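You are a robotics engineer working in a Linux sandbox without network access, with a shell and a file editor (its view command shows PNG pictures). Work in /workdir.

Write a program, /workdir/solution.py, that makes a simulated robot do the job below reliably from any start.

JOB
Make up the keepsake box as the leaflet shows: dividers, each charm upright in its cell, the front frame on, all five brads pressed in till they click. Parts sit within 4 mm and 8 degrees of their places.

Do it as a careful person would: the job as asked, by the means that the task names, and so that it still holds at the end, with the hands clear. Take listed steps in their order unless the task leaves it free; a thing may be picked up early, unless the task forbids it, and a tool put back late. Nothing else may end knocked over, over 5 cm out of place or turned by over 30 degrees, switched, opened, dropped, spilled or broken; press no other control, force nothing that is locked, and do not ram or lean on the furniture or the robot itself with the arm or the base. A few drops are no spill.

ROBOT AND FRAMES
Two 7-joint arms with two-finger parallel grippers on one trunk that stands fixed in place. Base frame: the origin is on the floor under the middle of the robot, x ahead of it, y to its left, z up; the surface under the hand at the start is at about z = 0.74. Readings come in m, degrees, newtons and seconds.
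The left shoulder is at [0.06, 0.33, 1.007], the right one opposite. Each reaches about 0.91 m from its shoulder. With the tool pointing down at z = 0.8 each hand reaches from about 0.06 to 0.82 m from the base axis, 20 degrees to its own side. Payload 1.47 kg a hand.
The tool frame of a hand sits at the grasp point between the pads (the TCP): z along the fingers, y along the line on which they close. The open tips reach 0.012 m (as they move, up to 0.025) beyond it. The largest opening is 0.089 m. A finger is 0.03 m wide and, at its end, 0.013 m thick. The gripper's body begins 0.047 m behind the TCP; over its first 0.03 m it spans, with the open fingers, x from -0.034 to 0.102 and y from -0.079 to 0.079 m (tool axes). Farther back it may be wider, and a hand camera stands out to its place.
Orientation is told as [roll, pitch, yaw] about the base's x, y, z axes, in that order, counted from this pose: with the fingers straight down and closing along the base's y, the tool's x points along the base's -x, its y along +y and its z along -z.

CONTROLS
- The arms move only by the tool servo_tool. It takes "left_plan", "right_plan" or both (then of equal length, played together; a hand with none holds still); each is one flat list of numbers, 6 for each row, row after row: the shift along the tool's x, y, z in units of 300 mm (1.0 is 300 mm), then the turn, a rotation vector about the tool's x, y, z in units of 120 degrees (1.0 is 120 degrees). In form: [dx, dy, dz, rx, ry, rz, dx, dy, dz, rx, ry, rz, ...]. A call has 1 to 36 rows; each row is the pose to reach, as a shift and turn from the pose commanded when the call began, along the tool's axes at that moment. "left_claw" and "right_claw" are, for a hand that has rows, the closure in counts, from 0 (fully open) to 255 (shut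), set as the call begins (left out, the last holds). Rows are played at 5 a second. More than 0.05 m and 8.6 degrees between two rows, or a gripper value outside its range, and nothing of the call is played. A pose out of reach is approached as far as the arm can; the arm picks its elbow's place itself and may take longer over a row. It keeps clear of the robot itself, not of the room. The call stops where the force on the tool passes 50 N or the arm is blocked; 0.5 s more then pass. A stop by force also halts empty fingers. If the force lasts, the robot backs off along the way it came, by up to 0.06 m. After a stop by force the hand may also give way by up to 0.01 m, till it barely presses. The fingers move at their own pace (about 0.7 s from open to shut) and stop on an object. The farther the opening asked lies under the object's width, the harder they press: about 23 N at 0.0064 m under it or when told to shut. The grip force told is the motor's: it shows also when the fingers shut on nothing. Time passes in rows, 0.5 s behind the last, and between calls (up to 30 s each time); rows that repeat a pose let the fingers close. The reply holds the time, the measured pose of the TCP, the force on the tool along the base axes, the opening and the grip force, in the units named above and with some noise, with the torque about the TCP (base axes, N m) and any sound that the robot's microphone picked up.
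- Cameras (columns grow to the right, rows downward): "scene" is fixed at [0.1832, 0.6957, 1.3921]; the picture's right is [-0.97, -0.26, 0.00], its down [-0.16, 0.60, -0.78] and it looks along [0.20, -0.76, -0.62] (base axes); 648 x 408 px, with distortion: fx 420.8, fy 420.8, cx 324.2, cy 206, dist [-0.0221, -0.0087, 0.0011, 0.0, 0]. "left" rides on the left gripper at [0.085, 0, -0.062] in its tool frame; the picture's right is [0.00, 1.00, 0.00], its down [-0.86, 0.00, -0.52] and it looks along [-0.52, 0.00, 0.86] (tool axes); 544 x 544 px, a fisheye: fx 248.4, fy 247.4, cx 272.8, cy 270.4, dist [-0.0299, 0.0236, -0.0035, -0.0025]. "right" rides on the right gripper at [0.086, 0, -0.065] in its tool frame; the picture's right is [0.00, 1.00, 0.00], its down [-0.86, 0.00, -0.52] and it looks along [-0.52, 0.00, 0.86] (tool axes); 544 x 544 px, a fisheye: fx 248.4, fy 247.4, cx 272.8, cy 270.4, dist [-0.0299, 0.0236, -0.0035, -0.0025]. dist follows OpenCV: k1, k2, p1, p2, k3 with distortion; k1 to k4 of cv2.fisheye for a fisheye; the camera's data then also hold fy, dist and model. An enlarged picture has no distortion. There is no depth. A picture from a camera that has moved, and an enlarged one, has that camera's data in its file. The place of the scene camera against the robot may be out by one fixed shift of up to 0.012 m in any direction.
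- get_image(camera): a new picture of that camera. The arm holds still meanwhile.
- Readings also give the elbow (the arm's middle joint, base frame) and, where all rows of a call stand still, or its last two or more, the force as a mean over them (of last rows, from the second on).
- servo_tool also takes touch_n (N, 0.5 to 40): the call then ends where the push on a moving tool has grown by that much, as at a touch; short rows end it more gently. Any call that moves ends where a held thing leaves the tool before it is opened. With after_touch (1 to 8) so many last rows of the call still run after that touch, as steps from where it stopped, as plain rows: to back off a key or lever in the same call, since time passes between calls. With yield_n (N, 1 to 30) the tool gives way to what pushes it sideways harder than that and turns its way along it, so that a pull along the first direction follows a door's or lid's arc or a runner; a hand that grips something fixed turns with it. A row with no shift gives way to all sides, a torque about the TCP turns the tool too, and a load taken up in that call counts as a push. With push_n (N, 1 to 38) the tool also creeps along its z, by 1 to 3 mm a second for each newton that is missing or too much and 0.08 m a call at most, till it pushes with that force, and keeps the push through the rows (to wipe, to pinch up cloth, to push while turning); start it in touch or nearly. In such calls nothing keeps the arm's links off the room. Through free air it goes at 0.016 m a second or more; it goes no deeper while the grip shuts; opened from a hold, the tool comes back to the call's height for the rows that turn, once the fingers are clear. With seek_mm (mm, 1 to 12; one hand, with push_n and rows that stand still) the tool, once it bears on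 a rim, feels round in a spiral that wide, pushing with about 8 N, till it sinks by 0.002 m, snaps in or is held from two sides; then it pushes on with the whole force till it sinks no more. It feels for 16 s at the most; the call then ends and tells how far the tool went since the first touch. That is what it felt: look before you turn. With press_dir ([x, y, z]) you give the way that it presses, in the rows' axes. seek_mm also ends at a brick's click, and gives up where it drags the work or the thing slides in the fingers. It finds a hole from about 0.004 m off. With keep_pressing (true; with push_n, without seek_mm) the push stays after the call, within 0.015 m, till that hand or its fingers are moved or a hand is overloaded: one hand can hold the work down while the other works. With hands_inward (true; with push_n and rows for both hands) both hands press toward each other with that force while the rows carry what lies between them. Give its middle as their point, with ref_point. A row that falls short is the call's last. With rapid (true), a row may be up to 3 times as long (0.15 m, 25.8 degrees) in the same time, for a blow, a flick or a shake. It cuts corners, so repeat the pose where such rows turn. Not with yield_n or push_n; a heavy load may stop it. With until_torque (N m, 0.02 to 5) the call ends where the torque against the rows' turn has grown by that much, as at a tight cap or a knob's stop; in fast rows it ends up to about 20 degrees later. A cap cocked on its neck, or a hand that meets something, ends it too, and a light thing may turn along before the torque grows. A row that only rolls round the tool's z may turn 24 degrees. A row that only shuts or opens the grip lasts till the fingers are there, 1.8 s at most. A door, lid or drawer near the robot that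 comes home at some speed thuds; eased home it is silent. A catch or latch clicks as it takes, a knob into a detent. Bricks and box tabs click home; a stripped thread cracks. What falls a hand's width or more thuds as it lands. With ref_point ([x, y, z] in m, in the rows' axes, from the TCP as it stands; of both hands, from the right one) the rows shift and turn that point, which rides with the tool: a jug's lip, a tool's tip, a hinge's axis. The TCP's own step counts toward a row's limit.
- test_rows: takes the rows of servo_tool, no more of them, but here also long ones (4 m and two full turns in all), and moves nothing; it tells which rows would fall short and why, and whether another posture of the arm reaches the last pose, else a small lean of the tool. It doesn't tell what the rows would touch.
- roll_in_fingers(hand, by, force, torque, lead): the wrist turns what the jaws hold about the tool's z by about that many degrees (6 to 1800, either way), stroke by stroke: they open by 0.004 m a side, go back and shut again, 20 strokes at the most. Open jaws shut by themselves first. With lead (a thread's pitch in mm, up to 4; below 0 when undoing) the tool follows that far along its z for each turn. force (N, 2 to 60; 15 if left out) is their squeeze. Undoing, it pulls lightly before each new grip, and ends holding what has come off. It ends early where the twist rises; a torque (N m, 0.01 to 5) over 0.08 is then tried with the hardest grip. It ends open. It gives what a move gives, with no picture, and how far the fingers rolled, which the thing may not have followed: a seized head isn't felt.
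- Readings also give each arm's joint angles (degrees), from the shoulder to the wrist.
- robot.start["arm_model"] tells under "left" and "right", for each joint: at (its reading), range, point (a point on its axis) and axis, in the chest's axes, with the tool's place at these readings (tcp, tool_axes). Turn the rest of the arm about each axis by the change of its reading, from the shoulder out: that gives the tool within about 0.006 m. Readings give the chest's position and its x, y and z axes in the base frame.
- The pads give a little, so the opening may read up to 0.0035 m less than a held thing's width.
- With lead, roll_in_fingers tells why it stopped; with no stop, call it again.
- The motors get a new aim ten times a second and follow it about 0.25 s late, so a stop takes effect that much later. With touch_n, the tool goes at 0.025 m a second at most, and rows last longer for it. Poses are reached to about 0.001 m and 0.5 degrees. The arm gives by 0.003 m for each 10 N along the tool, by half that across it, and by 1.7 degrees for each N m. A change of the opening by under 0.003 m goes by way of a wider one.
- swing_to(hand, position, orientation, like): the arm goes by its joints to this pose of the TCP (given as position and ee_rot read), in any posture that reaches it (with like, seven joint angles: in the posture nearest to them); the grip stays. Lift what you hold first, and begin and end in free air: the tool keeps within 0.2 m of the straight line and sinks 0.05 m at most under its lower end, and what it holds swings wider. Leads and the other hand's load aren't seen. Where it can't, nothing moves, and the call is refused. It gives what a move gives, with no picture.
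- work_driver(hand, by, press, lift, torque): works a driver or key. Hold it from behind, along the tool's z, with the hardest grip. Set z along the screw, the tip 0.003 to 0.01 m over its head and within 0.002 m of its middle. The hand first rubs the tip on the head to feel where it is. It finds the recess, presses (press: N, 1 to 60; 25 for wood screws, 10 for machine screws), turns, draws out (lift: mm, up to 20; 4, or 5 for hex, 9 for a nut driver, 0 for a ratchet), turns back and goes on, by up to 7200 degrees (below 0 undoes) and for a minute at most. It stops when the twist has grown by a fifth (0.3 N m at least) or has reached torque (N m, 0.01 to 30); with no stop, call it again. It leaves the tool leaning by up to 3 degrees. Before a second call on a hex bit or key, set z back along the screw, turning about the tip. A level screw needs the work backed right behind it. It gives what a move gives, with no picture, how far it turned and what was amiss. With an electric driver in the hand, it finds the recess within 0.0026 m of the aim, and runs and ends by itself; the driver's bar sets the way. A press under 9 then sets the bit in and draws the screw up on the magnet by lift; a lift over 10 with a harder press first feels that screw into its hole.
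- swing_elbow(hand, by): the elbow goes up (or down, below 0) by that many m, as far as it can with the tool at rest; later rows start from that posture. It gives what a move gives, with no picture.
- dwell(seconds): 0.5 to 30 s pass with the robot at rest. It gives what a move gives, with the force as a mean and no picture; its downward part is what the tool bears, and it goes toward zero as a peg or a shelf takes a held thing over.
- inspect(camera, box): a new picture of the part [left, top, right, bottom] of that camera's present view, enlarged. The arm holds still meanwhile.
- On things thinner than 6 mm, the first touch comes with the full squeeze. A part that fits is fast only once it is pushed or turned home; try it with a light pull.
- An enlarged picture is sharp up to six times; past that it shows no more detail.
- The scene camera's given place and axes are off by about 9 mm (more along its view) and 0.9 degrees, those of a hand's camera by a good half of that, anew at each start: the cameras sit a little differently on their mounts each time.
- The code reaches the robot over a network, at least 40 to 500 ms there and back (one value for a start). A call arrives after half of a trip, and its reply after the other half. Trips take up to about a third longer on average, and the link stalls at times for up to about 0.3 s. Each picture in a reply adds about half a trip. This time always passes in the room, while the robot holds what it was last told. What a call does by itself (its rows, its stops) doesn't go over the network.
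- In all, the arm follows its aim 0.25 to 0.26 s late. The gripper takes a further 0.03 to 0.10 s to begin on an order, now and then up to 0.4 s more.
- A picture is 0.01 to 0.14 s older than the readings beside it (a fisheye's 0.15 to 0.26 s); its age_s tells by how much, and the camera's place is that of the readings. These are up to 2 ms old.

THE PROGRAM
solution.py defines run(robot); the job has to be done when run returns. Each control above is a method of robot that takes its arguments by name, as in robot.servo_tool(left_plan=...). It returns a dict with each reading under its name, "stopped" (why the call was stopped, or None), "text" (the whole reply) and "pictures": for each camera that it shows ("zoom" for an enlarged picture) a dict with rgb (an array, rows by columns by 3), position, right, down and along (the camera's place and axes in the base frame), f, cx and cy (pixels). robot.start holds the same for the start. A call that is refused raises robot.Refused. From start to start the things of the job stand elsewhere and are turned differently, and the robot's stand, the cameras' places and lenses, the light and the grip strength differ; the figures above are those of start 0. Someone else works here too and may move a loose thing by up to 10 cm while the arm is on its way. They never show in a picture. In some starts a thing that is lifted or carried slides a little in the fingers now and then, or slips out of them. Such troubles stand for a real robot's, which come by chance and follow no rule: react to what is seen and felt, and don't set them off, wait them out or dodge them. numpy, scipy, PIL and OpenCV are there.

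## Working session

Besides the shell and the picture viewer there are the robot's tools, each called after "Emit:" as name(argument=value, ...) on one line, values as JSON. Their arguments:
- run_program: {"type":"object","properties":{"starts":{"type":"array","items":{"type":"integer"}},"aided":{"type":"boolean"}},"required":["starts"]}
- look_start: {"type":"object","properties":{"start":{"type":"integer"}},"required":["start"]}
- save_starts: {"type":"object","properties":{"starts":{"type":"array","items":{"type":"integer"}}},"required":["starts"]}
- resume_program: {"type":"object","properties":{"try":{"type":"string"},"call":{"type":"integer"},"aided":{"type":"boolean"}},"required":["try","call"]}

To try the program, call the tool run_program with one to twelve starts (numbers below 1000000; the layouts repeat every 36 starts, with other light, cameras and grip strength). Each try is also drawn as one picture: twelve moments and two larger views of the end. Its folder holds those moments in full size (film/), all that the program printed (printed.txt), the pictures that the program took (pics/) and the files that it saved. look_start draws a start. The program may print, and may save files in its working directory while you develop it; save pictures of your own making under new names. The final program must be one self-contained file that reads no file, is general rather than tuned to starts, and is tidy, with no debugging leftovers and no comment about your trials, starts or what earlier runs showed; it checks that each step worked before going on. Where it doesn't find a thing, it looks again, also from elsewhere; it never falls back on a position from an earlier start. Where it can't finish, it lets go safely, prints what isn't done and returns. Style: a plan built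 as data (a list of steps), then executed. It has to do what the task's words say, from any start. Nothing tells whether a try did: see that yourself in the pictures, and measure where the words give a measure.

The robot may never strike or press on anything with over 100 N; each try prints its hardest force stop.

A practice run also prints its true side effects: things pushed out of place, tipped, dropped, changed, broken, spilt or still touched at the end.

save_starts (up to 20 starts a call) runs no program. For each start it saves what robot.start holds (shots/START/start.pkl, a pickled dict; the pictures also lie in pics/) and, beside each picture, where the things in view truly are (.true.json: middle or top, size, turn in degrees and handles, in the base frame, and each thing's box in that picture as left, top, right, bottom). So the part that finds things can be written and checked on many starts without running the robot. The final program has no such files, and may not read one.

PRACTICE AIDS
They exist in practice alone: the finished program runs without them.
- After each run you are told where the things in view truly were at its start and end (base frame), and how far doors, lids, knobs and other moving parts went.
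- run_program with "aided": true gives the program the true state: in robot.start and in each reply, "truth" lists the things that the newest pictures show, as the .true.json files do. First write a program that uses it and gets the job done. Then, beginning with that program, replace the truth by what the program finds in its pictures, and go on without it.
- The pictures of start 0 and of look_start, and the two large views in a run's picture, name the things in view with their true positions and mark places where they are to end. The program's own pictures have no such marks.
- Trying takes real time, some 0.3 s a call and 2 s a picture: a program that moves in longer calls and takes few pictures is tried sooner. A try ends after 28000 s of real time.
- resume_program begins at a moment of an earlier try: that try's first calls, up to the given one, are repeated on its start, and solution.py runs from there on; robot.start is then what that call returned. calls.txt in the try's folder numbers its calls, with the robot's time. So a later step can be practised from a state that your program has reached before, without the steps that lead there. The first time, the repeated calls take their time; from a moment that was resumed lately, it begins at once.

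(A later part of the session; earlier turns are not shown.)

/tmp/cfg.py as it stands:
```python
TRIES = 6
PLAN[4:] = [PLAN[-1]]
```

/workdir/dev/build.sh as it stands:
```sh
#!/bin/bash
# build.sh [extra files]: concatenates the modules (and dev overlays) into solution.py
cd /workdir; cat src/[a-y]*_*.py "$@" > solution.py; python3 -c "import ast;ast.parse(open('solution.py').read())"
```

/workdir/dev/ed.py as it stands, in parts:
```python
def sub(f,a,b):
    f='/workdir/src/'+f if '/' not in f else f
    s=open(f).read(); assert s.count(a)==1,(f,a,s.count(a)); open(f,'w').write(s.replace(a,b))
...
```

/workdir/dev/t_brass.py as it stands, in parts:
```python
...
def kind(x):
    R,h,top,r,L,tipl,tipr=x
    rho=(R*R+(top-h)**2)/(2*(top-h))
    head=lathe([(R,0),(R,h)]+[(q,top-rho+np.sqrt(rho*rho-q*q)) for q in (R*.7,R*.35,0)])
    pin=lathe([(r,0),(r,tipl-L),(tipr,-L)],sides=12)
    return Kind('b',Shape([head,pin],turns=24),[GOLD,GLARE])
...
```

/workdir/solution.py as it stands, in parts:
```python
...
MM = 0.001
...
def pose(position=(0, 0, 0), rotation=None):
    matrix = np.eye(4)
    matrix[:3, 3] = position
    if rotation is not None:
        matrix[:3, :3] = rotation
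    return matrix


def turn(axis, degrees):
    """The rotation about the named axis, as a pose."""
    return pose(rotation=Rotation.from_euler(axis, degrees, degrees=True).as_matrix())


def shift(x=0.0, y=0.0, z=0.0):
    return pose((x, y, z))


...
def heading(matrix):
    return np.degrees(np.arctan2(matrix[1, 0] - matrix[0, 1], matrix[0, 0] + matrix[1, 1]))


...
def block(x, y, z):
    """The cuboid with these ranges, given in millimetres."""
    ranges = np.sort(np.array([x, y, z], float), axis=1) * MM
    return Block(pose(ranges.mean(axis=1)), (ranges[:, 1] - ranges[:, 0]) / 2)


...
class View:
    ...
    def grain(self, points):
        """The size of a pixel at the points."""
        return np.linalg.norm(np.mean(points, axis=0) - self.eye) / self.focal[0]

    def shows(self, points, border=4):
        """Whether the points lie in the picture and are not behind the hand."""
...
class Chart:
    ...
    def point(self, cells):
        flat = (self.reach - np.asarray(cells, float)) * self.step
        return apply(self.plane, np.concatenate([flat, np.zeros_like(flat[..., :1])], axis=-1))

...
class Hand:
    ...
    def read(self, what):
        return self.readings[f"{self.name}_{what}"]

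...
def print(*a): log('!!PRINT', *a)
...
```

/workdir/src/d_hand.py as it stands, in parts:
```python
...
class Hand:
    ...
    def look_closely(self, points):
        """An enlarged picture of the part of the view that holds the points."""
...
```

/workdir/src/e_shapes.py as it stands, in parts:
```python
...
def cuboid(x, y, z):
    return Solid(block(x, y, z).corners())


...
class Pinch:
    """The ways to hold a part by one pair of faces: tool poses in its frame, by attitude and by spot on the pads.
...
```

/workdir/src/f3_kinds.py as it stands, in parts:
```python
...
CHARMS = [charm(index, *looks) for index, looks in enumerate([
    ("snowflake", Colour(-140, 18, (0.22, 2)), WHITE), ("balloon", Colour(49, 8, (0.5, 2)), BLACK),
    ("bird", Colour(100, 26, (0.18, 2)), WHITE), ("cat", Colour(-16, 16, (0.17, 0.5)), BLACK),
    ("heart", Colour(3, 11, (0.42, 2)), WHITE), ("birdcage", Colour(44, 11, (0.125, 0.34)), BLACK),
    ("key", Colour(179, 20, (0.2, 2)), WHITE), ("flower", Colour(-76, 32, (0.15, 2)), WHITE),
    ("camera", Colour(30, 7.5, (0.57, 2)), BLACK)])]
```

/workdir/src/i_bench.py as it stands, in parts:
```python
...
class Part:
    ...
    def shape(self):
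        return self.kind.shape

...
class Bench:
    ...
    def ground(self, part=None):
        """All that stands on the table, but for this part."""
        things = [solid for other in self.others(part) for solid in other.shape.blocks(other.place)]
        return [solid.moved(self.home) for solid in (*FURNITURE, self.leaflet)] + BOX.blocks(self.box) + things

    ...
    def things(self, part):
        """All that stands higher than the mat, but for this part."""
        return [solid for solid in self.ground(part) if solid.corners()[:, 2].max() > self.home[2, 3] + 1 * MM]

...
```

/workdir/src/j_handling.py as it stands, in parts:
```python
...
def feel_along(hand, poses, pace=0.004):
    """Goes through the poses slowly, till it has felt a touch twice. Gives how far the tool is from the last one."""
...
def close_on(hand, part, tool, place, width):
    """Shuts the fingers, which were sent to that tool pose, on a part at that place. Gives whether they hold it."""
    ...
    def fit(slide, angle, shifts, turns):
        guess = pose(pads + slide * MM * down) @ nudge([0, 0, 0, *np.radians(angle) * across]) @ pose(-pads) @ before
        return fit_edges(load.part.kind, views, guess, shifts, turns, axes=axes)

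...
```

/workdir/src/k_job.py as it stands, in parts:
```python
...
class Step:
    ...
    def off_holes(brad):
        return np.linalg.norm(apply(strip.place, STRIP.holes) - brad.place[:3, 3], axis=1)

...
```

```bash
cd /workdir; cat src/f2_parts.py src/f3_kinds.py
```

```text
SURE, LIKELY = 0.8, 0.56
FAR, NEAR, FINE = (5, 3.5, 2.5, 1.6, 1, 1), (3.5, 2.5, 1.6, 1, 1), (1.6, 1, 0.6, 0.4, 0.4)


@dataclass(frozen=True)
class Colour:
    """Ranges of hue (degrees), of its depth and of brightness, in the terms of tones()."""
    hue: float
    spread: float
    depth: tuple
    light: tuple = (-4, 1)

    def likeness(self, tone):
        light, red, green = np.moveaxis(tone, -1, 0)
        depth = np.hypot(red, green)
        astray = np.abs((np.degrees(np.arctan2(green, red)) - self.hue + 180) % 360 - 180)
        slopes = ((self.spread - astray) / (0.7 * self.spread), (depth - self.depth[0]) / (0.3 * self.depth[0]),
                  (self.depth[1] - depth) / 0.1, np.minimum(light - self.light[0], self.light[1] - light) / 0.3)
        return np.prod([np.clip(0.5 + slope, 0, 1) for slope in slopes], axis=0)


def likeness(colours, tone):
    return np.max([colour.likeness(tone) for colour in colours], axis=0)


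@dataclass(eq=False)
class Kind:
    """A kind of part: its shape, the colours that it is known by and its lesser ones.

    Markings tells from a view how well a pose suits the part's way round. Clarity is the share of its edges that a
    good picture shows."""
    name: str
    shape: Shape
    colours: list
    lesser: list = field(default_factory=list)
    markings: callable = None
    clarity: float = 1.0
    clicks: bool = False


@dataclass
class Fit:
    """A part's pose, the share of its edges that the pictures bear out, and whether they show its way round."""
    place: np.ndarray
    agreement: float
    checked: bool = True


def shadow(shape, place, eye, chart):
    """The cells of a chart that the part covers, as seen from the eye."""
    cover = np.zeros(chart.shape, np.uint8)
    eye = apply(inverse(chart.plane), eye)
    for solid in shape.solids:
        rays = apply(inverse(chart.plane) @ place, solid.corners) - eye
        cells = chart.reach - (eye - rays * eye[2] / rays[:, 2:])[:, :2] / chart.step
        cv2.fillConvexPoly(cover, cv2.convexHull(np.round(16 * cells[:, ::-1]).astype(np.int32)), 1, shift=4)
    return cover


def matches(shape, colours, rest, views, point, reach, known):
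    """Slides the part's outline, lying in that way and turned all round, over its colours in the views.

    Known are (shape, pose) pairs whose colour does not count. Gives the chart of the places within reach of the
    point, the poses tried at the point, and a map of scores for each of them."""
    step = max(0.6 * MM, shape.radius / 50, reach / 90)
    band = int(np.ceil(max(4 * MM, shape.radius / 12) / step))
    yaws = np.arange(0, 360 / (shape.likeness_turns if rest[2, 2] ** 2 > 0.9 else 1), min(15, 0.35 / shape.radius))
    places = [shape.resting(turn("z", yaw) @ rest, point) for yaw in yaws]
    plane = shift(*point[:2], apply(places[0], shape.corners)[:, 2].mean())
    patch, middles = Chart(plane, 1.35 * shape.radius + band * step, step), Chart(plane, reach, step)
    chart = Chart(plane, (patch.reach + middles.reach) * step, step)
    scores = np.zeros((len(places), *middles.shape))
    for view in views:
        image = (likeness(colours, tones(chart.draw(view), view.white)) * view.shows(chart.points)).astype(np.float32)
        for other, place in known:
            image *= 1 - cv2.dilate(shadow(other, place, view.eye, chart), np.ones((3, 3), np.uint8))
        for score, place in zip(scores, places):
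            cover = shadow(shape, place, view.eye, patch)
            model = 1.7 * cover - 0.7 * cv2.dilate(cover, np.ones((2 * band + 1,) * 2, np.uint8))
            score += cv2.matchTemplate(image, model.astype(np.float32), cv2.TM_CCORR) / max(cover.sum(), 1) / len(views)
    return middles, places, scores


def candidate(kind, rests, view, point, reach, known, tried):
    """The score and the middle of the likeliest thing of this kind within reach, away from the tried points."""
    best = (0.0, point)
    for rest in rests:
        middles, _, scores = matches(kind.shape, kind.colours, rest, [view], point, reach, known)
        scores = scores.max(axis=0)
        for spot in tried:
            scores *= np.linalg.norm((middles.points - spot)[..., :2], axis=-1) > 0.015 + kind.shape.radius / 8
        if scores.max() > best[0]:
            best = (scores.max(), middles.point(np.unravel_index(scores.argmax(), scores.shape)))
    return best


def edge_marks(kind, view, place, reach):
    """Looks across each edge that the view should show, as far as the reach, for the nearest step in colour.

    Gives the edge points, the directions across them, how far along those the steps lie and how clear they are."""
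    shape, eye = kind.shape, apply(inverse(place), view.eye)
    point, along, first, second = shape.edges.transpose(1, 0, 2)
    sight = unit(eye - point)
    facing = np.sort([(first * sight).sum(axis=1), (second * sight).sum(axis=1)], axis=0)
    rim = (facing[0] < 0) & (facing[1] > 0)
    crease = (facing[0] > 0.12) & ((first * second).sum(axis=1) < 0.6)
    chosen = np.flatnonzero((rim | crease) & (np.abs((along * sight).sum(axis=1)) < 0.93))
    lifted = point[chosen] + 0.2 * MM * (first + second)[chosen]
    hidden = np.any([solid.hides(lifted, eye) for solid in [*shape.solids, *shape.trimmings]], axis=0)
    chosen = chosen[~hidden & view.shows(apply(place, lifted))]
    across = unit(np.cross(along[chosen], sight[chosen]))
    across *= np.where((across * (first + second)[chosen]).sum(axis=1, keepdims=True) < 0, -1, 1)
    points, across, along = apply(place, point[chosen]), across @ place[:3, :3].T, along[chosen] @ place[:3, :3].T
    if not len(points):
        return points, across, np.zeros(0), np.zeros(0)
    step = max(reach / 12, 0.6 * view.grain(points))
    offsets = np.arange(-17, 18) * step
    probes = points[:, None] + offsets[:, None] * across[:, None]
    rgb = sum(view.sample(view.project(probes + aside * along[:, None])) / 3 for aside in (-0.5 * MM, 0, 0.5 * MM))
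    tone = tones(rgb, view.white)
    rise = tone[:, 4:] + tone[:, 3:-1] - tone[:, 1:-3] - tone[:, :-4]
    steep = np.linalg.norm(rise * (0.5, 1.2, 1.2), axis=-1)[:, 1:-1]
    like = likeness(kind.colours + kind.lesser, tone)
    within, beyond, offsets = like[:, :-6], like[:, 6:], offsets[3:-3]
    clear = np.tanh(steep / 0.15) * (0.2 + 0.8 * within) * np.where(rim[chosen, None], 1 - 0.5 * beyond, 0.2 + 0.8 * beyond)
    peaks = (steep[:, 1:-1] >= steep[:, :-2]) & (steep[:, 1:-1] > steep[:, 2:])
    merit = clear[:, 1:-1] * peaks * np.exp(-(offsets[1:-1] / reach) ** 2)
    rows, best = np.arange(len(points)), merit.argmax(axis=1) + 1
    before, at, after = (steep[rows, best + side] for side in (-1, 0, 1))
    finer = np.clip(0.5 * (after - before) / np.maximum(2 * at - before - after, 1e-6), -0.5, 0.5)
    return points, across, offsets[best] + finer * step, clear[rows, best] * (merit.max(axis=1) > 0)


def fit_edges(kind, views, guess, shifts, turns, reaches=FAR, axes=np.eye(3)):
    """Moves the guess till the part's edges lie on those in the views.

    The guess is in doubt by the shifts (millimetres) and turns (degrees), along the given axes or else the base's."""
    place = guess
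    doubt = np.concatenate([np.broadcast_to(shifts, 3) * MM, np.radians(np.broadcast_to(turns, 3))])
    prior = np.kron(np.eye(2), axes.T) / doubt[:, None]
    for reach in np.array(reaches) * MM:
        middle = apply(place, kind.shape.middle)
        points, across, offsets, clear = (np.concatenate(part) for part in zip(*(
            edge_marks(kind, view, place, reach) for view in views)))
        slopes = np.hstack([across, np.cross(points - middle, across)])
        moved = np.array([*(middle - apply(guess, kind.shape.middle)),
                          *Rotation.from_matrix(place[:3, :3] @ guess[:3, :3].T).as_rotvec()])
        change, misses = np.zeros(6), offsets
        for tolerance in (reach, reach / 2, reach / 4):
            weights = clear / (1 + (misses / tolerance) ** 2) ** 2 / (1.5 * reach) ** 2
            change = np.linalg.solve(slopes.T * weights @ slopes + prior.T @ prior,
                                     slopes.T * weights @ offsets - prior.T @ prior @ moved)
            misses = offsets - slopes @ change
        place = pose(middle) @ nudge(change) @ pose(-middle) @ place
    blur = max(0.6 * MM, np.mean([view.grain(middle[None]) for view in views]))
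    agreement = np.minimum(clear / 0.4, 1) * np.exp(-(misses / blur) ** 2)
    return Fit(place, agreement.sum() / max(len(agreement), 20) / kind.clarity)


def icon_likeness(icon, shape, view, place):
    """How like its icon the top of a charm looks, from -1 to 1; nan if the view does not show it."""
    chart = Chart(place @ shift(z=25.5 * MM), 15.5 * MM, 0.25 * MM)
    if apply(inverse(place), view.eye)[2] < 0.06 or view.shows(chart.points[::6, ::6]).mean() < 0.9:
        return np.nan
    image = cv2.blur(chart.draw(view).mean(axis=-1), (8, 8))
    return max(np.corrcoef(image[row:row + 104:8, column:column + 104:8].ravel(), icon.ravel())[0, 1]
               for row in range(6, 23, 2) for column in range(6, 23, 2))


def holes_likeness(shape, view, place):
    """Near 1 if the frame's lone hole shows where it should, and 0.56 if bare wood does; nan if that spot is hidden."""
    chart = Chart(place @ pose(shape.holes[0]), 6 * MM, 0.5 * MM)
    if not view.shows(chart.points[::4, ::4]).all():
        return np.nan
    image = cv2.blur(chart.draw(view).mean(axis=-1), (5, 5))
    return 0.56 + 0.44 * (1 - image[7:-7, 7:-7].min() / np.median(image))


def notch_likeness(shape, view, place):
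    """Over 0.8 if a divider's faces are more broken where its notches should be than where it should be whole."""
    eye, along = apply(inverse(place), view.eye), unit(shape.slides[0][:3, 3])
    breaks = []
    for point, cut in shape.notches:
        outward = (point - shape.middle) * (1 - np.abs(along)) / (2.5 * MM, 2.5 * MM, 7 * MM)
        outward = np.where(np.abs(outward) > 0.99, outward, 0)
        row = apply(place, point + np.array([-9, -2, 0, 2, 9])[:, None] * MM * along)
        heart = apply(place, shape.middle + along * (point @ along))
        crossed = any(solid.distance(heart) < 3 * MM for solid in view.blockers)
        if unit(eye - point) @ outward > 0.25 and view.shows(row).all() and not crossed:
            tone = tones(view.sample(view.project(row)[None])[0], view.white)
            step = np.linalg.norm(tone[1:-1, None] - tone[[0, -1]], axis=-1).min(axis=1).max()
            breaks.append((min(step, 0.3) - 0.12) * (1 if cut else -1))
    return 0.8 + np.mean(breaks) if breaks else np.nan


def right_way_round(kind, views, fit):
    """Gives a fit the half turn that the part's markings may call for. If neither way suits them, it is void."""
    options = [fit.place, fit.place @ kind.shape.flip]
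    scores = np.array([[kind.markings(kind.shape, view, place) for place in options] for view in views])
    scores = scores[np.isfinite(scores).all(axis=1)]
    if not len(scores):
        return replace(fit, checked=False)
    scores = scores.mean(axis=0)
    return Fit(options[scores.argmax()], fit.agreement * (scores.max() > 0.55))


def colour_share(kind, view, place):
    """How much of the part's outline in the view has the colours that it is known by."""
    shape = kind.shape
    chart = Chart(pose(apply(place, shape.middle), view.pose[:3, :3]), 1.3 * shape.radius, shape.radius / 40)
    inside = (shadow(shape, place, view.eye, chart) > 0) & view.shows(chart.points)
    return likeness(kind.colours, tones(chart.draw(view), view.white))[inside].sum() / max(inside.sum(), 1)


def ends_amiss(kind, views, place):
    """Whether a long part's colour stops short of one of its ends, or goes on beyond it, in all views of that spot."""
    for point, inside in kind.shape.ends:
        point = apply(place, [point])
        coloured = [likeness(kind.colours, tones(view.sample(view.project(point)[None]), view.white)).item() > 0.35
                    for view in views if view.shows(point).all()]
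        if coloured and inside not in coloured:
            return True
    return False


def broad(ground):
    return [solid for solid in ground if solid.half[:2].min() > 0.05]


def height_over(ground, points):
    """How far the lowest of the points is above the level blocks under them. A pin may stick in a narrow block."""
    least = np.inf
    for solid in ground:
        local = (points - solid.pose[:3, 3]) @ solid.pose[:3, :3]
        heights = local[(np.abs(local[:, :2]) < solid.half[:2]).all(axis=1), 2] - solid.half[2]
        if solid.pose[2, 2] > 0.999:
            least = min([least, *(heights if broad([solid]) else heights[heights > -4 * MM])])
    return least


def soundest(kind, views, options, ground):
    """The best of these (bonus, fit) pairs, marked down if it floats, is sunk, or lacks the part's colours or ends."""
    shape = kind.shape
    for _, fit in options:
        height = height_over(ground, apply(fit.place, shape.outline))
        fit.agreement -= 10 * max(0.0, height - 3 * MM) + (height < -6 * MM)
    fit = max(options, key=lambda option: option[0] + option[1].agreement)[1]
    if fit.agreement <= 0 or max(colour_share(kind, view, fit.place) for view in views) < 0.2:
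        return Fit(fit.place, 0.0)
    sunk = -min(0.0, height_over(broad(ground), apply(fit.place, shape.outline)))
    fit = Fit(raised(fit.place, sunk), fit.agreement - 0.6 * ends_amiss(kind, views, fit.place))
    return right_way_round(kind, views, fit) if kind.markings else fit


def refine(kind, views, guess, ground):
    """Fits a part from a guess. Unless the views clearly say otherwise, it keeps its lean and lies on the ground."""
    shape = kind.shape
    fit = fit_edges(kind, views, guess, (10, 10, 10 if shape.wobble else 0.3), (0.1, 0.1, 17))
    options = [(0.05, fit)]
    if shape.wobble:
        options.append((0, fit_edges(kind, views, fit.place, 10, (shape.wobble, shape.wobble, 17), NEAR)))
        height = height_over(ground, apply(fit.place, shape.outline))
        if abs(height) < 15 * MM:
            sight = apply(fit.place, shape.middle) - views[-1].eye
            lowered = pose(-height * sight / sight[2]) @ fit.place
            options.append((0.1, fit_edges(kind, views, lowered, (5, 5, 0.3), (0.1, 0.1, 6), NEAR)))
    return soundest(kind, views, options, ground)


def tipped(place, pivot, way, angle):
    """The pose tipped by the angle toward a compass direction, about a point given in its own frame."""
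    pivot = pose(apply(place, pivot))
    return pivot @ turn("z", way) @ turn("y", angle) @ turn("z", -way) @ inverse(pivot) @ place


def tumble(kind, views, fit, ground):
    """Improves on a fit of a small part that may be propped at any angle, by fits from other leans and distances."""
    shape = kind.shape
    while 0.35 < fit.agreement < SURE:
        starts = [tipped(fit.place, shape.heart, way, angle) for way in range(0, 360, 45) for angle in (20, 45)]
        starts += [pose(step * MM * unit(view.eye - fit.place[:3, 3])) @ fit.place for view in views for step in (-6, 6)]
        better = soundest(kind, views, [(0, fit_edges(kind, views, start, 10, 40, NEAR)) for start in starts], ground)
        at_rest = any(abs(lean(fit.place) - lean(rest)) < 1 for rest in shape.rests)
        if better.agreement < fit.agreement + (0.08 if at_rest else 0.015):
            break
        fit = better
    return fit


def guesses(kind, views, point, reach, ground, known):
    """Poses that a part within reach of the point may have: the best upright one, then the others by their score."""
    shape = kind.shape
    around = Chart(pose((*point[:2], 1)), reach, reach / 2).points.reshape(-1, 3)
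    floors = {round(1 - height_over(solids, spot[None]), 3) for spot in around for solids in (broad(ground), ground)}
    scored = []
    for rest in shape.rests:
        found = []
        for floor in floors - {-np.inf}:
            middles, places, scores = matches(shape, kind.colours + kind.lesser, rest, views,
                                              np.array([*point[:2], floor]), reach, known)
            for place, score in zip(places, scores):
                cell = np.unravel_index(score.argmax(), score.shape)
                found.append((score.max(), pose(middles.point(cell) - middles.plane[:3, 3]) @ place))
        distinct = []
        for score, place in sorted(found, key=lambda option: -option[0]):
            apart = [gap(place, other) for _, other in distinct]
            if score > 0.15 and len(distinct) < 4 and all(distance > 7 * MM or angle > 20 for distance, angle in apart):
                distinct.append((score, place))
        if rest is shape.rests[0]:
            yield from (place for _, place in distinct[:1])
        scored += [(score - 0.03 * rank, place) for rank, (score, place) in enumerate(distinct)]
    ranked = [place for _, place in sorted(scored, key=lambda option: -option[0])]
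    yield from ranked[:8]
    for place, way in itertools.product(ranked[:2], range(0, 360, 90) if shape.wobble else ()):
        yield tipped(place, shape.middle, way, shape.wobble)


def locate(kind, views, point, reach, ground, known=(), hints=()):
    """The best fit for a part that lies within reach of the point. Hints are poses that are tried first and favoured."""
    best, bar = Fit(np.eye(4), 0.0), 0.0
    views = [view.behind([solid for solid in ground if solid.distance(point) < 0.05 + kind.shape.radius]) for view in views]
    for index, guess in enumerate(itertools.chain(hints, guesses(kind, views, point, reach, ground, known))):
        fit = refine(kind, views, guess, ground)
        if fit.agreement > bar:
            best, bar = fit, fit.agreement + (0.07 if index < len(hints) and fit.agreement > LIKELY else 0.02)
        if best.agreement > SURE:
            break
    slid = [refine(kind, views, best.place @ slide, ground) for slide in kind.shape.slides if best.agreement > 0.3]
    best = max([best, *slid], key=lambda fit: fit.agreement - 0.04 * (lean(fit.place) > 135))
    return tumble(kind, views, best, ground) if kind.shape.small and len(views) > 1 else best


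PLYWOOD = [Colour(36, 9, (0.3, 0.63), (-4, -0.5)), Colour(42, 7, (0.205, 0.48), (-0.95, 1))]
GOLD, GLARE = Colour(47, 6.5, (0.54, 2)), Colour(57, 9, (0.25, 2), (-0.3, 1))
LONG_DIVIDER = Kind("long divider", LONG, PLYWOOD, markings=notch_likeness)
SHORT_DIVIDER = Kind("short divider", SHORT, PLYWOOD, markings=notch_likeness)
FRONT_FRAME = Kind("front frame", FRAME, [Colour(24, 9, (0.16, 0.55))], markings=holes_likeness, clarity=0.84)
BRAD_STRIP = Kind("brad strip", STRIP, [Colour(38, 5.5, (0.26, 0.54))])
BRASS_BRAD = Kind("brass brad", BRASS, [GOLD, GLARE], clicks=True)
FLOWER_BRAD = Kind("flower brad", FLOWER, [Colour(0, 13, (0.3, 2))], [GOLD, GLARE], clicks=True)
ICONS = """
|             |   .:+*+:.   |             |   :...:     |             |     :+.     |     +:+.    |     ...     |             |
|   .     .   |  .+#####+.  |             |   ++:++.    | .*#*.  +#*: |    .+*+     |    + : +    |     . .     |  .....      |
|     . ..    |  +*******+  |             |  .+***+.    |.####* *####:|   .+###+    |    .: .:    |  .  . .. .  | .+***+..... |
|    : + :.   | .*********. |         ++*.|  .+****.    |+#####*#####*|  .+#####+   |     .*:     |    .: :.    |:**********+:|
|   .  .  .   | .*********. |:*+.    +#**:|  .+****.    |+###########*|  :*******.  |      *      |   . + * ..  |+***********+|
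|     :*:  .  | .****#****. | :###**###*  |   :***+.    |.###########:|  +#######:  |      *      |...:++*++:...|+****##*#***+|
|.:+:.*#*.:+:.| .*#######*. |  :##:**+#:  |   :****::.  | :#########* |  :*******:  |      +      |.    *#*    .|+****#*+*#**+|
|  .  :*:     |  :*#####*:  |   :##++##   |  .*******:  |  :#######*  |  :+******:  |      +      |...:++*++:...|+******+*#**+|
|   .  .  .   |   :*###*:.  |    .*###:   |  :******#:  |   :#####+   |  +*##**#*:  |      +      |  .. * + .   |+****#***#**+|
|   .: + :    |   .++:++.   |      ..     |  :******#:  |    :###+    |  +*##**#*:  |      +      |    .: :.    |+*****###***+|
|    .. .     |    :++*:    |             |  .*****##:  |     :#+     |  :*******:  |     .*      |  . .. .  .  |:***********+|
|   .     .   |    .***.    |             |  .+*****+.  |      +      | .+*****#*:  |     *#      |     . .     | ............|
|             |    .+*+.    |             |   .+**+:.   |             | .********+  |     :+      |     ...     |             |
"""
WHITE, BLACK = 1, -1


def charm(index, name, colour, ink):
    icon = np.array([[" .:+*#".index(mark) for mark in line.split("|")[index + 1]] for line in ICONS.strip().splitlines()])
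    either_way_up = np.array_equal(icon, icon[::-1, ::-1])
    shape = replace(CHARM, turns=2) if either_way_up else CHARM
    return Kind(f"{name} charm", shape, [colour], markings=partial(icon_likeness, ink * icon))


CHARMS = [charm(index, *looks) for index, looks in enumerate([
    ("snowflake", Colour(-140, 18, (0.22, 2)), WHITE), ("balloon", Colour(49, 8, (0.5, 2)), BLACK),
    ("bird", Colour(100, 26, (0.18, 2)), WHITE), ("cat", Colour(-16, 16, (0.17, 0.5)), BLACK),
    ("heart", Colour(3, 11, (0.42, 2)), WHITE), ("birdcage", Colour(44, 11, (0.125, 0.34)), BLACK),
    ("key", Colour(179, 20, (0.2, 2)), WHITE), ("flower", Colour(-76, 32, (0.15, 2)), WHITE),
    ("camera", Colour(30, 7.5, (0.57, 2)), BLACK)])]
```

```bash
cd /workdir; cat src/g_room.py src/h_planner.py
```

```text
# ------------------------------------------------------------------------------------------------------ getting about

ATTITUDES = np.array([turn("z", way) @ turn("y", tilt) @ turn("z", yaw - way) @ TOOL_DOWN for tilt in (0, 14, 28, 40)
                      for way in (range(0, 360, 45) if tilt else [0]) for yaw in range(0, 360, 30)])

# Round the box: the table, the wall, the mat with its less certain border, the dividers' stands.
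FURNITURE = [block((-240, 360), (-1500, 600), (-60, -9)), block((350, 500), (-1500, 1500), (-60, 1500)),
             block((-203, 105), (-353, 353), (-9, 0)),
             *(bar.block.moved(shift(x=-0.049)) for bar in ring((162, 361), (154, 353), (-9, 0))),
             *(block((x - 6, x + 6), (y - 7, y + 7), (0, 10)) for x in (-139, -181) for y in (-290, -180, -53, 53))]

# The leaflet, which leans behind the box: about where the middle of its foot is, its bulk, and all the room it may take.
LEAFLET_FOOT = shift(0.147, 0.02, -0.009) @ turn("y", 28)
LEAFLET, LEAFLET_ROOM = block((-4, 60), (-215, 215), (0, 305)), block((-13, 60), (-260, 260), (-7, 305))


def slant(tools):
    """The angle in degrees between the fingers and straight down."""
    return np.degrees(np.arccos(np.clip(-tools[..., 2, 2], -1, 1)))


def viewpoint(hand, point, distance, obstacles, earlier=(), leaning=False):
    """The cost and the tool pose of the handiest look at the point from a side that the earlier tool poses lack."""
    tools = ATTITUDES.copy()
    tools[:, :3, 3] = point - tools[:, :3, :3] @ (CAMERA + CAMERA_AIM * distance)
    joints, margin = hand.arm.solve(tools)
    steepness = np.degrees(np.arccos(-(tools[:, :3, :3] @ CAMERA_AIM)[:, 2]))
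    cost = np.abs(joints - hand.joints).max(axis=1) / 4 + ((steepness - 22) / 22) ** 2
    cost += (slant(tools) / 40) ** 2 * (not leaning) + np.maximum(0, 1 - margin / 20)
    for other in earlier:
        apart = np.degrees(np.arccos(np.clip((tools[:, :3, :3] * other[:3, :3]).sum(axis=1), -1, 1)))
        cost += 3 * np.maximum(0, 1 - apart[:, 0] / 80) + 4 * leaning * np.maximum(0, 1 - apart[:, 2] / 40)
    free = (margin > 4) & (clearance(tools, hand.balls(), obstacles) > 0.02)
    cost = np.where(free, cost, np.inf)
    return cost.min(), tools[cost.argmin()]


def joint_way(arm, first, last):
    shares = np.linspace(0, 1, 41)
    return shares, arm.forward(first + shares[:, None] * (last - first))[0]


def stays_clear(poses, balls, obstacles, margin):
    """Whether a way keeps the margin; near its ends it need keep no more than the ends do."""
    room = clearance(poses, balls, obstacles, margin)
    needed = np.interp(np.linspace(0, 1, len(poses)), (0, 0.2, 0.8, 1), (room[0], margin, margin, room[-1]))
    return (room >= needed - 2 * MM).all()


def route(arm, start, goal, balls, obstacles, margin):
    """Rows that lead from one tool pose to another, in reach and clear of the obstacles; None if there are none."""
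    shares, poses = joint_way(arm, *arm.solve([start, goal])[0])
    for end, index, weight in ((start, 0, 1 - shares), (goal, -1, shares)):
        error = Rotation.from_matrix(end[:3, :3] @ poses[index, :3, :3].T).as_rotvec()
        poses[:, :3, :3] = Rotation.from_rotvec(weight[:, None] * error).as_matrix() @ poses[:, :3, :3]
    flat = np.array([start[:2, 3], goal[:2, 3]]) - arm.shoulder[:2]
    radius = np.interp(shares, (0, 1), np.linalg.norm(flat, axis=1))
    bearing = np.interp(shares, (0, 1), np.arctan2(flat[:, 1], flat[:, 0]))
    height = np.interp(shares, (0, 1), (start[2, 3], goal[2, 3]))
    bulge = np.minimum(1, 6 * np.minimum(shares, 1 - shares))
    detours = itertools.product((0, 0.03, 0.07, 0.12, 0.2, -0.04, -0.1), (0, 0.015, 0.04, 0.08, 0.15))
    for inward, lift in sorted(detours, key=lambda detour: abs(detour[0]) + 3 * detour[1]):
        poses[:, 0, 3] = arm.shoulder[0] + (radius - inward * bulge) * np.cos(bearing)
        poses[:, 1, 3] = arm.shoulder[1] + (radius - inward * bulge) * np.sin(bearing)
        poses[:, 2, 3] = height + lift * bulge
        if stays_clear(poses, balls, obstacles, margin) and (arm.solve(poses[3:-3:2])[1] > 0).all():
            return paced(poses)
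    return None


def paced(poses, pace=0.038, turn_pace=7.8):
    """The same way in rows of even effort."""
    steps = [gap(a, b) for a, b in zip(poses, poses[1:])]
    effort = np.cumsum([0] + [max(distance / pace, angle / turn_pace, 1e-6) for distance, angle in steps])
    places = np.interp(np.linspace(0, effort[-1], int(effort[-1]) + 2)[1:], effort, np.arange(len(poses)))
    return [between(poses[int(place)], poses[min(int(place) + 1, len(poses) - 1)], place % 1) for place in places]


def way_round(arm, start, goal, balls, obstacles):
    """The rows of a route; where none leads straight there, of two that meet at a point beside one of the ends."""
    leg = partial(route, arm, balls=balls, obstacles=obstacles, margin=0.012)
    rows = leg(start, goal)
    asides = [shift(x=-0.12), shift(y=-0.1), shift(y=0.1), shift(z=0.1)]
    for point in [point for end in (goal, start) for point in (end @ shift(z=-0.1), *(aside @ end for aside in asides))]:
        if rows is None and arm.solve([point])[1][0] > 3 and clearance([point], balls, obstacles)[0] > 0.012:
            first, second = leg(start, point), leg(point, goal)
            rows = first and second and first + second
    if rows is None:
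        raise Trouble("there is no clear way for the arm")
    return rows


def travel(hand, goal, obstacles):
    """Takes the hand, and what it holds, to a tool pose through free air. Left short, it sets out once more."""
    balls = hand.balls()
    joints = hand.arm.solve([goal])[0][0]
    for _ in range(2):
        far = hand.load is None and np.abs(joints - hand.joints).max() > np.radians(15)
        free = far and stays_clear(joint_way(hand.arm, hand.joints, joints)[1], balls, obstacles, 0.03)
        if not (free and hand.swing(goal, joints)):
            hand.play(way_round(hand.arm, hand.aim, goal, balls, obstacles))
        if hand.readings["stopped"]:
            raise Trouble(f"the {hand.name} hand was stopped on its way: {hand.readings['stopped']}")
        hand.settle()
        distance, angle = gap(hand.tool, goal)
        if distance < 6 * MM and angle < 3:
            return
    raise Trouble(f"the {hand.name} hand did not get to where it was sent")


# ----------------------------------------------------------------------------------------------------- choosing holds

HOVER = 0.055


@dataclass
class Move:
    """One carry: the hand, its pinch and tilt, its pose at the pick, the part's pose in it, and where that goes."""
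    hand: Hand
    pinch: Pinch
    tilt: int
    pick: np.ndarray
    held: np.ndarray
    goal: np.ndarray
    final: bool
    cost: float
    passes: bool = False

    @property
    def width(self):
        return self.pinch.width


def hold_costs(hands, shape, pinch, place, obstacles, play, drop, budget):
    """What each hold costs with the part at that place: an array over hands, the part's spins, attitudes and spots.

    Holds that would cost more than the budget are not looked into."""
    tools = place @ shape.spins[:, None, None] @ pinch.tools
    samples = tools[:, :, tools.shape[2] // 10]
    slanted = (slant(samples) / 35) ** 2
    posture = np.full((len(hands), *slanted.shape), np.inf)
    tried = (slanted < 3.6) & (slanted + pinch.costs.min(axis=1) < budget)
    for index, hand in enumerate(hands if tried.any() else ()):
        margin = hand.arm.solve([*samples[tried], *(shift(z=HOVER) @ samples[tried])])[1].reshape(2, -1).min(axis=0)
        posture[index, tried] = np.where(margin > 3, slanted[tried] + np.maximum(0, 1 - margin / 25), np.inf)
    wanted = posture.min(axis=0)[..., None] + pinch.costs < budget
    fit = np.full(wanted.shape, np.inf)
    for lift in np.arange(0, drop + 1e-6, 2 * MM):
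        lifted = shift(z=lift) @ tools[wanted]
        fingers = clearance(lifted, finger_balls(pinch.width, play), obstacles, 2.5 * MM)
        clear = fingers > 0.5 * MM
        body = np.zeros(len(lifted))
        body[clear] = clearance(lifted[clear], body_balls(pinch.width + play), obstacles, 15 * MM)
        cost = 120 * lift + 0.3 * (1 - fingers / (2.5 * MM)) + 0.8 * (1 - body / (15 * MM))
        fit[wanted] = np.where(body > 1 * MM, cost, np.inf)
        wanted &= ~np.isfinite(fit)
    return posture[..., None] + fit


def choose_move(hands, part, pinches, start, goal, obstacles, stages=list, habits=(0,), at_start=()):
    """The first carry on the cheapest way from start to goal, by way of the stages if need be; or None.

    The habits are an extra cost for each hand, and so is each use that a hold has had. At the start there may be
    further obstacles."""
    def survey(place, play, drop, budget, further=()):
        return [hold_costs(hands, shape, pinch, place, [*obstacles, *further], play, drop, budget) for pinch in pinches]

    def best_of(costs):
        return np.concatenate([cost.min(axis=1).reshape(len(hands), -1) for cost in costs], axis=1)

    shape = part.shape
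    holds = [(index, *cell) for index, pinch in enumerate(pinches) for cell in np.ndindex(pinch.costs.shape)]
    own = np.array([1.5 + pinches[index].costs[attitude, spot] + 0.7 * part.holds.count((pinches[index], attitude // 2))
                    for index, attitude, spot in holds])
    places, to_go = [goal], np.zeros(1)
    for budget, good in ((1.3, 3.4), (2.6, 5.5), (8, 6.5)):
        picks, puts = survey(start, PICK_PLAY, 0, budget, at_start), [survey(goal, PUT_PLAY, shape.drop, budget)]
        first = own + best_of(picks) + np.array(habits)[:, None]
        if (first + best_of(puts[0])).min() < good:
            break
    else:
        places += stages() if np.isfinite(first).any() else []
        puts += [survey(place, PUT_PLAY, shape.drop, 6) for place in places[1:]]
        ends = np.array([best_of(put) for put in puts])
        links = np.array([np.zeros(len(places))] + [
            (own + best_of(survey(place, PICK_PLAY, 0, 4.5)) + ends).min(axis=(1, 2)) for place in places[1:]])
        to_go = links[:, 0]
        for _ in range(2):
            to_go = np.minimum(to_go, (links + to_go).min(axis=1))
    totals = np.array([first + best_of(put) + rest for put, rest in zip(puts, to_go)])
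    if not np.isfinite(totals).any():
        return None
    target, hand, hold = np.unravel_index(totals.argmin(), totals.shape)
    index, attitude, spot = holds[hold]
    here, there = (shape.spins[costs[index][hand, :, attitude, spot].argmin()] for costs in (picks, puts[target]))
    tool = here @ pinches[index].tools[attitude, spot]
    return Move(hands[hand], pinches[index], attitude // 2, start @ tool, inverse(tool),
                places[target] @ there @ inverse(here), target == 0, totals.min())


def choose_drag(hands, part, obstacles):
    """The level shift that leads a part, past the obstacles and not off its support, to where it is best gripped."""
    shape, start = part.shape, part.place
    balls = shape.balls(raised(start, 1 * MM))
    higher = [solid for solid in obstacles if solid.corners()[:, 2].max() > balls[:, 2].min() + 1 * MM]
    ways = [apply(turn("z", angle), (length, 0, 0)) for length in (0.012, 0.03, 0.08, 0.22) for angle in range(0, 360, 30)]

    def cost(way):
        room = clearance([pose(way * share) for share in np.linspace(0, 1, 20)], balls, higher, 0.02)
        scrape = max(0, min(room[0], 0) - room.min())
        beyond = apply(pose(way + 0.01 * unit(way)) @ start, shape.middle)
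        if scrape > 1.5 * MM or not np.isfinite(height_over(obstacles, beyond[None])):
            return np.inf
        grip = min((hold_costs(hands, shape, pinch, pose(way) @ start, obstacles, PICK_PLAY + 2 * MM, 0, 3)
                    + pinch.costs).min() for pinch in shape.pinches)
        repeats = sum(unit(way) @ unit(earlier) > 0.8 for earlier in part.drags)
        return min(grip, 6) - 100 * room[-1] + 2000 * scrape + 15 * np.linalg.norm(way) + repeats

    return min(ways, key=cost)


def choose_passing(hands, part, goal, obstacles, point):
    """The cheapest carry to a point in the air at which the other hand can take the part on to its goal; or None."""
    shape, options = part.shape, []
    for (giver, taker), offer, yaw in itertools.product((hands, hands[::-1]), shape.offers, range(0, 360, 45)):
        meeting = shape.resting(turn("z", yaw) @ offer, point)
        first = choose_move([giver], part, shape.giving, part.place, meeting, obstacles)
        if first is not None:
            tool = first.goal @ inverse(first.held)
            facing = tool[:3, 2] @ (taker.arm.shoulder - giver.arm.shoulder) > 0.1
            second = facing and choose_move([taker], part, shape.pinches, meeting, goal, obstacles,
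                                            at_start=hand_bulk(tool, first.width))
            options += [replace(first, final=False, passes=True, cost=first.cost + second.cost)] if second else []
    return min(options, key=lambda move: move.cost, default=None)
```

```bash
cd /workdir; cp -r src src_v4; dev/build.sh; awk 'length>120{c++} END{print c" long lines"}' solution.py; grep -n '.\{121,\}' src/*.py | grep -v ':|' | cut -c1-200 | wc -l; python3 - <<'E'
import ast,re,collections
s=open('solution.py').read(); t=ast.parse(s)
names=collections.Counter(re.findall(r'[A-Za-z_]\w*',s))
for n in ast.walk(t):
    if isinstance(n,(ast.FunctionDef,ast.ClassDef)) and names[n.name]<2: print('unused def',n.name)
    if isinstance(n,ast.Name) and isinstance(n.ctx,ast.Store) and names[n.id]<2: print('unused name',n.id)
for f in ast.walk(t):
    if isinstance(f,ast.FunctionDef):
        loads={n.id for n in ast.walk(f) if isinstance(n,ast.Name) and isinstance(n.ctx,ast.Load)}
        st={n.id for n in ast.walk(f) if isinstance(n,ast.Name) and isinstance(n.ctx,ast.Store)}|{a.arg for a in f.args.args}
        u=st-loads-{'_','self'}
        if u: print(f.name,u)
E
grep -n '.\{121,\}' src/*.py | grep -v ':|' | sed 's/src\///'
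```

```text
43 long lines
30
unused def __post_init__
matches {'score'}
icon_likeness {'shape'}
find_the_box {'step'}
find_the_leaflet {'step'}
find_the_parts {'step'}
look_over {'step'}
clear_the_hands {'step'}
c_arm.py:30:    blocks = hand_blocks(opening) + [block((34, 108), (-24, 24), (-140, -42)), block((-55, 55), (-55, 55), (-300, -120))]
d_hand.py:84:            stretch = [between(a, b, share) for a, b in zip([self.aim, *poses], poses) for share in np.linspace(0, 1, 21)]
e_shapes.py:161:    bars = [cuboid((-length / 2, length / 2), (-2.5, 2.5), whole)] + [cuboid(x, (-2.5, 2.5), notched) for x in stretches]
e_shapes.py:181:    pinches = [Pinch((0, 0, 13.5), across, 28, (28, 21), tilts, least=0.22, clear_of=[plate]) for across in (BY_Y, BY_X)]
e_shapes.py:210:    pinches = [*pinches, Pinch((0, 0, -12), BY_Y, 3.7, (1, 14), range(120, 241, 15), least=0.6, cost=1.5, clear_of=head),
f1_vision.py:23:                    return np.roll(layer, (side * (half[axis] + outward), along * half[1 - axis] // 3), (axis, 1 - axis))
f1_vision.py:83:    found = {index: hole_centre(view, pose(chart.point(cell), plane[:3, :3]), radius) for index, cell in enumerate(best[1])}
f1_vision.py:89:    return np.ravel([(view.project(points[index]) - pixel) * view.grain(points[[index]]) for index, pixel in found.items()])
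f2_parts.py:125:    clear = np.tanh(steep / 0.15) * (0.2 + 0.8 * within) * np.where(rim[chosen, None], 1 - 0.5 * beyond, 0.2 + 0.8 * beyond)
f2_parts.py:281:        starts += [pose(step * MM * unit(view.eye - fit.place[:3, 3])) @ fit.place for view in views for step in (-6, 6)]
f2_parts.py:319:    """The best fit for a part that lies within reach of the point. Hints are poses that are tried first and favoured."""
f2_parts.py:321:    views = [view.behind([solid for solid in ground if solid.distance(point) < 0.05 + kind.shape.radius]) for view in views]
f3_kinds.py:28:    icon = np.array([[" .:+*#".index(mark) for mark in line.split("|")[index + 1]] for line in ICONS.strip().splitlines()])
g_room.py:12:# The leaflet, which leans behind the box: about where the middle of its foot is, its bulk, and all the room it may take.
g_room.py:84:    for point in [point for end in (goal, start) for point in (end @ shift(z=-0.1), *(aside @ end for aside in asides))]:
h_planner.py:96:    ways = [apply(turn("z", angle), (length, 0, 0)) for length in (0.012, 0.03, 0.08, 0.22) for angle in range(0, 360, 30)]
i_bench.py:170:        holes = np.array([hole for hole in shape.holes if view.shows(Chart(place @ pose(hole), 8 * MM, 4 * MM).points).all()])
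i_bench.py:196:        A pose in the box's walls, or one that a twin of the part has, is void; one that cuts into a charm is doubtful."""
i_bench.py:198:        fit = locate(part.kind, views, point, reach, self.ground(part), [(twin.shape, twin.place) for twin in twins], hints)
i_bench.py:202:        charms = [solid for other in self.others(part) if other.kind in CHARMS for solid in other.shape.blocks(other.place)]
i_bench.py:254:                view = hand.look_closely(middle + (part.shape.radius + 0.015) * np.vstack([np.eye(3)[:2], -np.eye(3)[:2]]))
i_bench.py:272:        points = Chart(self.home @ shift(x=-0.05), (0.16 - shape.radius / 2, 0.36 - shape.radius), 0.02).points.reshape(-1, 3)
i_bench.py:285:        return [place for place, free in zip(places, clearance(places, shape.balls(), self.things(part))) if free > 4 * MM]
j_handling.py:128:    taken = feel_along(taker, [tool @ shift(z=-0.03), tool]) < 2.5 * MM and close_on(taker, part, tool, seen, onward.width)
j_handling.py:175:    hand.play([middle @ rub @ inverse(middle) @ hand.aim for rub in rubs] + [hand.aim], push_n=3, press_dir=downward(hand))
k_job.py:34:    """Stands brads that teeter on the strip's edge, and could fall and roll away, in its free holes. One try will do."""
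k_job.py:42:        if strip.place is None or brad.place[2, 3] < strip.place[2, 3] + 15 * MM or not 0.008 < min(off_holes(brad)) < 0.04:
k_job.py:47:        move = choose_move(bench.hands, brad, brad.shape.pinches, brad.place, pose(hole) @ turn("z", heading(brad.place)),
k_job.py:88:    moves = [choose_move(bench.hands, part, shape.pinches, part.place, goal, obstacles, partial(bench.stages, part), habits)]
k_job.py:156:    amiss = [part for part in bench.parts if part.seated and part.kind not in locked and not is_home(bench, part, views)]
```

```bash
cd /workdir; cat dev/ed.py; cp solution.py /tmp/before.py; python3 - <<'E'
def sub(f,a,b):
    p='/workdir/src/'+f; s=open(p).read(); assert s.count(a)==1,(f,a,s.count(a)); open(p,'w').write(s.replace(a,b))
def brk(f,a,b,ind):   # break between a and b
    sub(f,a+' '+b,a+'\n'+' '*ind+b)
brk('c_arm.py','(-140, -42)),','block((-55, 55)',37)
brk('d_hand.py','zip([self.aim, *poses], poses)','for share in',23)
sub('e_shapes.py','    bars = [cuboid((-length / 2, length / 2), (-2.5, 2.5), whole)] + [cuboid(x, (-2.5, 2.5), notched) for x in stretches]\n',
    '    bars = [cuboid((-length / 2, length / 2), (-2.5, 2.5), whole)] + [\n        cuboid(x, (-2.5, 2.5), notched) for x in stretches]\n')
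brk('e_shapes.py','least=0.22, clear_of=[plate])','for across in',15)
brk('e_shapes.py','    pinches = [*pinches,','Pinch((0, 0, -12)',15)
brk('f1_vision.py','along * half[1 - axis] // 3),','(axis, 1 - axis))',35)
brk('f1_vision.py','plane[:3, :3]), radius)','for index, cell',13)
brk('f1_vision.py','view.grain(points[[index]])','for index, pixel',21)
sub('f2_parts.py','    clear = np.tanh(steep / 0.15) * (0.2 + 0.8 * within) * np.where(rim[chosen, None], 1 - 0.5 * beyond, 0.2 + 0.8 * beyond)\n',
    '    clear = (np.tanh(steep / 0.15) * (0.2 + 0.8 * within)\n             * np.where(rim[chosen, None], 1 - 0.5 * beyond, 0.2 + 0.8 * beyond))\n')
brk('f2_parts.py','fit.place[:3, 3])) @ fit.place','for view in views for step',19)
sub('f2_parts.py','The best fit for a part that lies within reach of the point. Hints are poses that are tried first and favoured.','The best fit for a part within reach of the point. Hints are poses that are tried first and favoured.')
brk('f2_parts.py','0.05 + kind.shape.radius])','for view in views]',13)
brk('f3_kinds.py','line.split("|")[index + 1]]','for line in',21)
sub('g_room.py','# The leaflet, which leans behind the box: about where the middle of its foot is, its bulk, and all the room it may take.','# The leaflet leans behind the box: about where the middle of its foot is, its bulk, and all the room it may take.')
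brk('g_room.py','for end in (goal, start)','for point in (end @',18)
brk('h_planner.py','(length, 0, 0))','for length in',12)
brk('i_bench.py','hole for hole in shape.holes','if view.shows(Chart',26)
sub('i_bench.py',"A pose in the box's walls, or one that a twin of the part has, is void; one that cuts into a charm is doubtful.","A pose in the box's walls, or one that a twin has, is void; one that cuts into a charm is doubtful.")
brk('i_bench.py','point, reach, self.ground(part),','[(twin.shape',21)
brk('i_bench.py','if other.kind in CHARMS','for solid in other',18)
sub('i_bench.py','                view = hand.look_closely(middle + (part.shape.radius + 0.015) * np.vstack([np.eye(3)[:2], -np.eye(3)[:2]]))\n',
 '                view = hand.look_closely(\n                    middle + (part.shape.radius + 0.015) * np.vstack([np.eye(3)[:2], -np.eye(3)[:2]]))\n')
brk('i_bench.py','0.36 - shape.radius),','0.02).points',23)
brk('i_bench.py','self.things(part)))','if free > 4 * MM]',16)
sub('j_handling.py','    taken = feel_along(taker, [tool @ shift(z=-0.03), tool]) < 2.5 * MM and close_on(taker, part, tool, seen, onward.width)\n',
 '    taken = (feel_along(taker, [tool @ shift(z=-0.03), tool]) < 2.5 * MM\n             and close_on(taker, part, tool, seen, onward.width))\n')
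brk('j_handling.py','for rub in rubs] + [hand.aim],','push_n=3',14)
sub('k_job.py',"Stands brads that teeter on the strip's edge, and could fall and roll away, in its free holes. One try will do.","Stands brads that teeter on the strip's edge, and could roll away, in its free holes. One try will do.")
sub('k_job.py','        if strip.place is None or brad.place[2, 3] < strip.place[2, 3] + 15 * MM or not 0.008 < min(off_holes(brad)) < 0.04:\n',
 '        if (strip.place is None or brad.place[2, 3] < strip.place[2, 3] + 15 * MM\n                or not 0.008 < min(off_holes(brad)) < 0.04):\n')
sub('k_job.py','brad.place, pose(hole) @ turn("z", heading(brad.place)),\n                           bench.ground(brad))','brad.place,\n                           pose(hole) @ turn("z", heading(brad.place)), bench.ground(brad))')
brk('k_job.py','part.place, goal, obstacles,','partial(bench.stages',25)
brk('k_job.py','amiss = [part for part in bench.parts','if part.seated and',13)
E
dev/build.sh; python3 - <<'E'
import ast
def d(f):
    t=ast.parse(open(f).read())
    for n in ast.walk(t):
        if isinstance(n,(ast.FunctionDef,ast.ClassDef,ast.Module)) and ast.get_docstring(n): n.body=n.body[1:]
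    return ast.dump(t)
print(d('/tmp/before.py')==d('/workdir/solution.py'))
E
grep -n '.\{121,\}' solution.py | cut -c1-140; grep -n '^# ---' solution.py
```

```text
def sub(f,a,b):
    f='/workdir/src/'+f if '/' not in f else f
    s=open(f).read(); assert s.count(a)==1,(f,a,s.count(a)); open(f,'w').write(s.replace(a,b))
def redef(f,name,new):
    """replaces a top-level def or a method by name"""
    import re
    f='/workdir/src/'+f if '/' not in f else f
    s=open(f).read(); m=list(re.finditer(r'^( *)(def|class) %s\b'%name,s,re.M)); assert len(m)==1,(f,name,len(m)); m=m[0]
    ind=len(m.group(1)); lines=s[m.start():].split('\n'); n=1
    while n<len(lines) and (not lines[n].strip() or len(lines[n])-len(lines[n].lstrip())>ind): n+=1
    while not lines[n-1].strip(): n-=1
    open(f,'w').write(s[:m.start()]+'\n'.join([new.rstrip('\n')]+lines[n:]) if new else s[:m.start()]+'\n'.join(lines[n:]).lstrip('\n'))
True
1208:|             |   .:+*+:.   |             |   :...:     |             |     :+.     |     +:+.    |     ...     |             |
1209:|   .     .   |  .+#####+.  |             |   ++:++.    | .*#*.  +#*: |    .+*+     |    + : +    |     . .     |  .....      |
1210:|     . ..    |  +*******+  |             |  .+***+.    |.####* *####:|   .+###+    |    .: .:    |  .  . .. .  | .+***+..... |
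1211:|    : + :.   | .*********. |         ++*.|  .+****.    |+#####*#####*|  .+#####+   |     .*:     |    .: :.    |:**********+:|
1212:|   .  .  .   | .*********. |:*+.    +#**:|  .+****.    |+###########*|  :*******.  |      *      |   . + * ..  |+***********+|
1213:|     :*:  .  | .****#****. | :###**###*  |   :***+.    |.###########:|  +#######:  |      *      |...:++*++:...|+****##*#***+|
1214:|.:+:.*#*.:+:.| .*#######*. |  :##:**+#:  |   :****::.  | :#########* |  :*******:  |      +      |.    *#*    .|+****#*+*#**+|
1215:|  .  :*:     |  :*#####*:  |   :##++##   |  .*******:  |  :#######*  |  :+******:  |      +      |...:++*++:...|+******+*#**+|
1216:|   .  .  .   |   :*###*:.  |    .*###:   |  :******#:  |   :#####+   |  +*##**#*:  |      +      |  .. * + .   |+****#***#**+|
1217:|   .: + :    |   .++:++.   |      ..     |  :******#:  |    :###+    |  +*##**#*:  |      +      |    .: :.    |+*****###***+|
1218:|    .. .     |    :++*:    |             |  .*****##:  |     :#+     |  :*******:  |     .*      |  . .. .  .  |:***********+|
1219:|   .     .   |    .***.    |             |  .+*****+.  |      +      | .+*****#*:  |     *#      |     . .     | ............|
1220:|             |    .+*+.    |             |   .+**+:.   |             | .********+  |     :+      |     ...     |             |
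25:# ---------------------------------------------------------------------------------------------------------- geometry
125:# ----------------------------------------------------------------------------------------------------------- pictures
224:# --------------------------------------------------------------------------------------------------------------- arms
490:# ------------------------------------------------------------------------------------------------------------- shapes
632:# ------------------------------------------------------------------------------------------------------------ the kit
729:# ------------------------------------------------------------------------------------------------------------- seeing
1241:# ------------------------------------------------------------------------------------------------------ getting about
1352:# ----------------------------------------------------------------------------------------------------- choosing holds
1479:# ---------------------------------------------------------------------------------------------------------- the bench
1772:# ----------------------------------------------------------------------------------------------------------- handling
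2087:# ------------------------------------------------------------------------------------------------------------ the job
```

```bash
cd /workdir; echo "" > /tmp/cfg.py; dev/build.sh dev/trace.py /tmp/cfg.py
```

```text
(no output)
```

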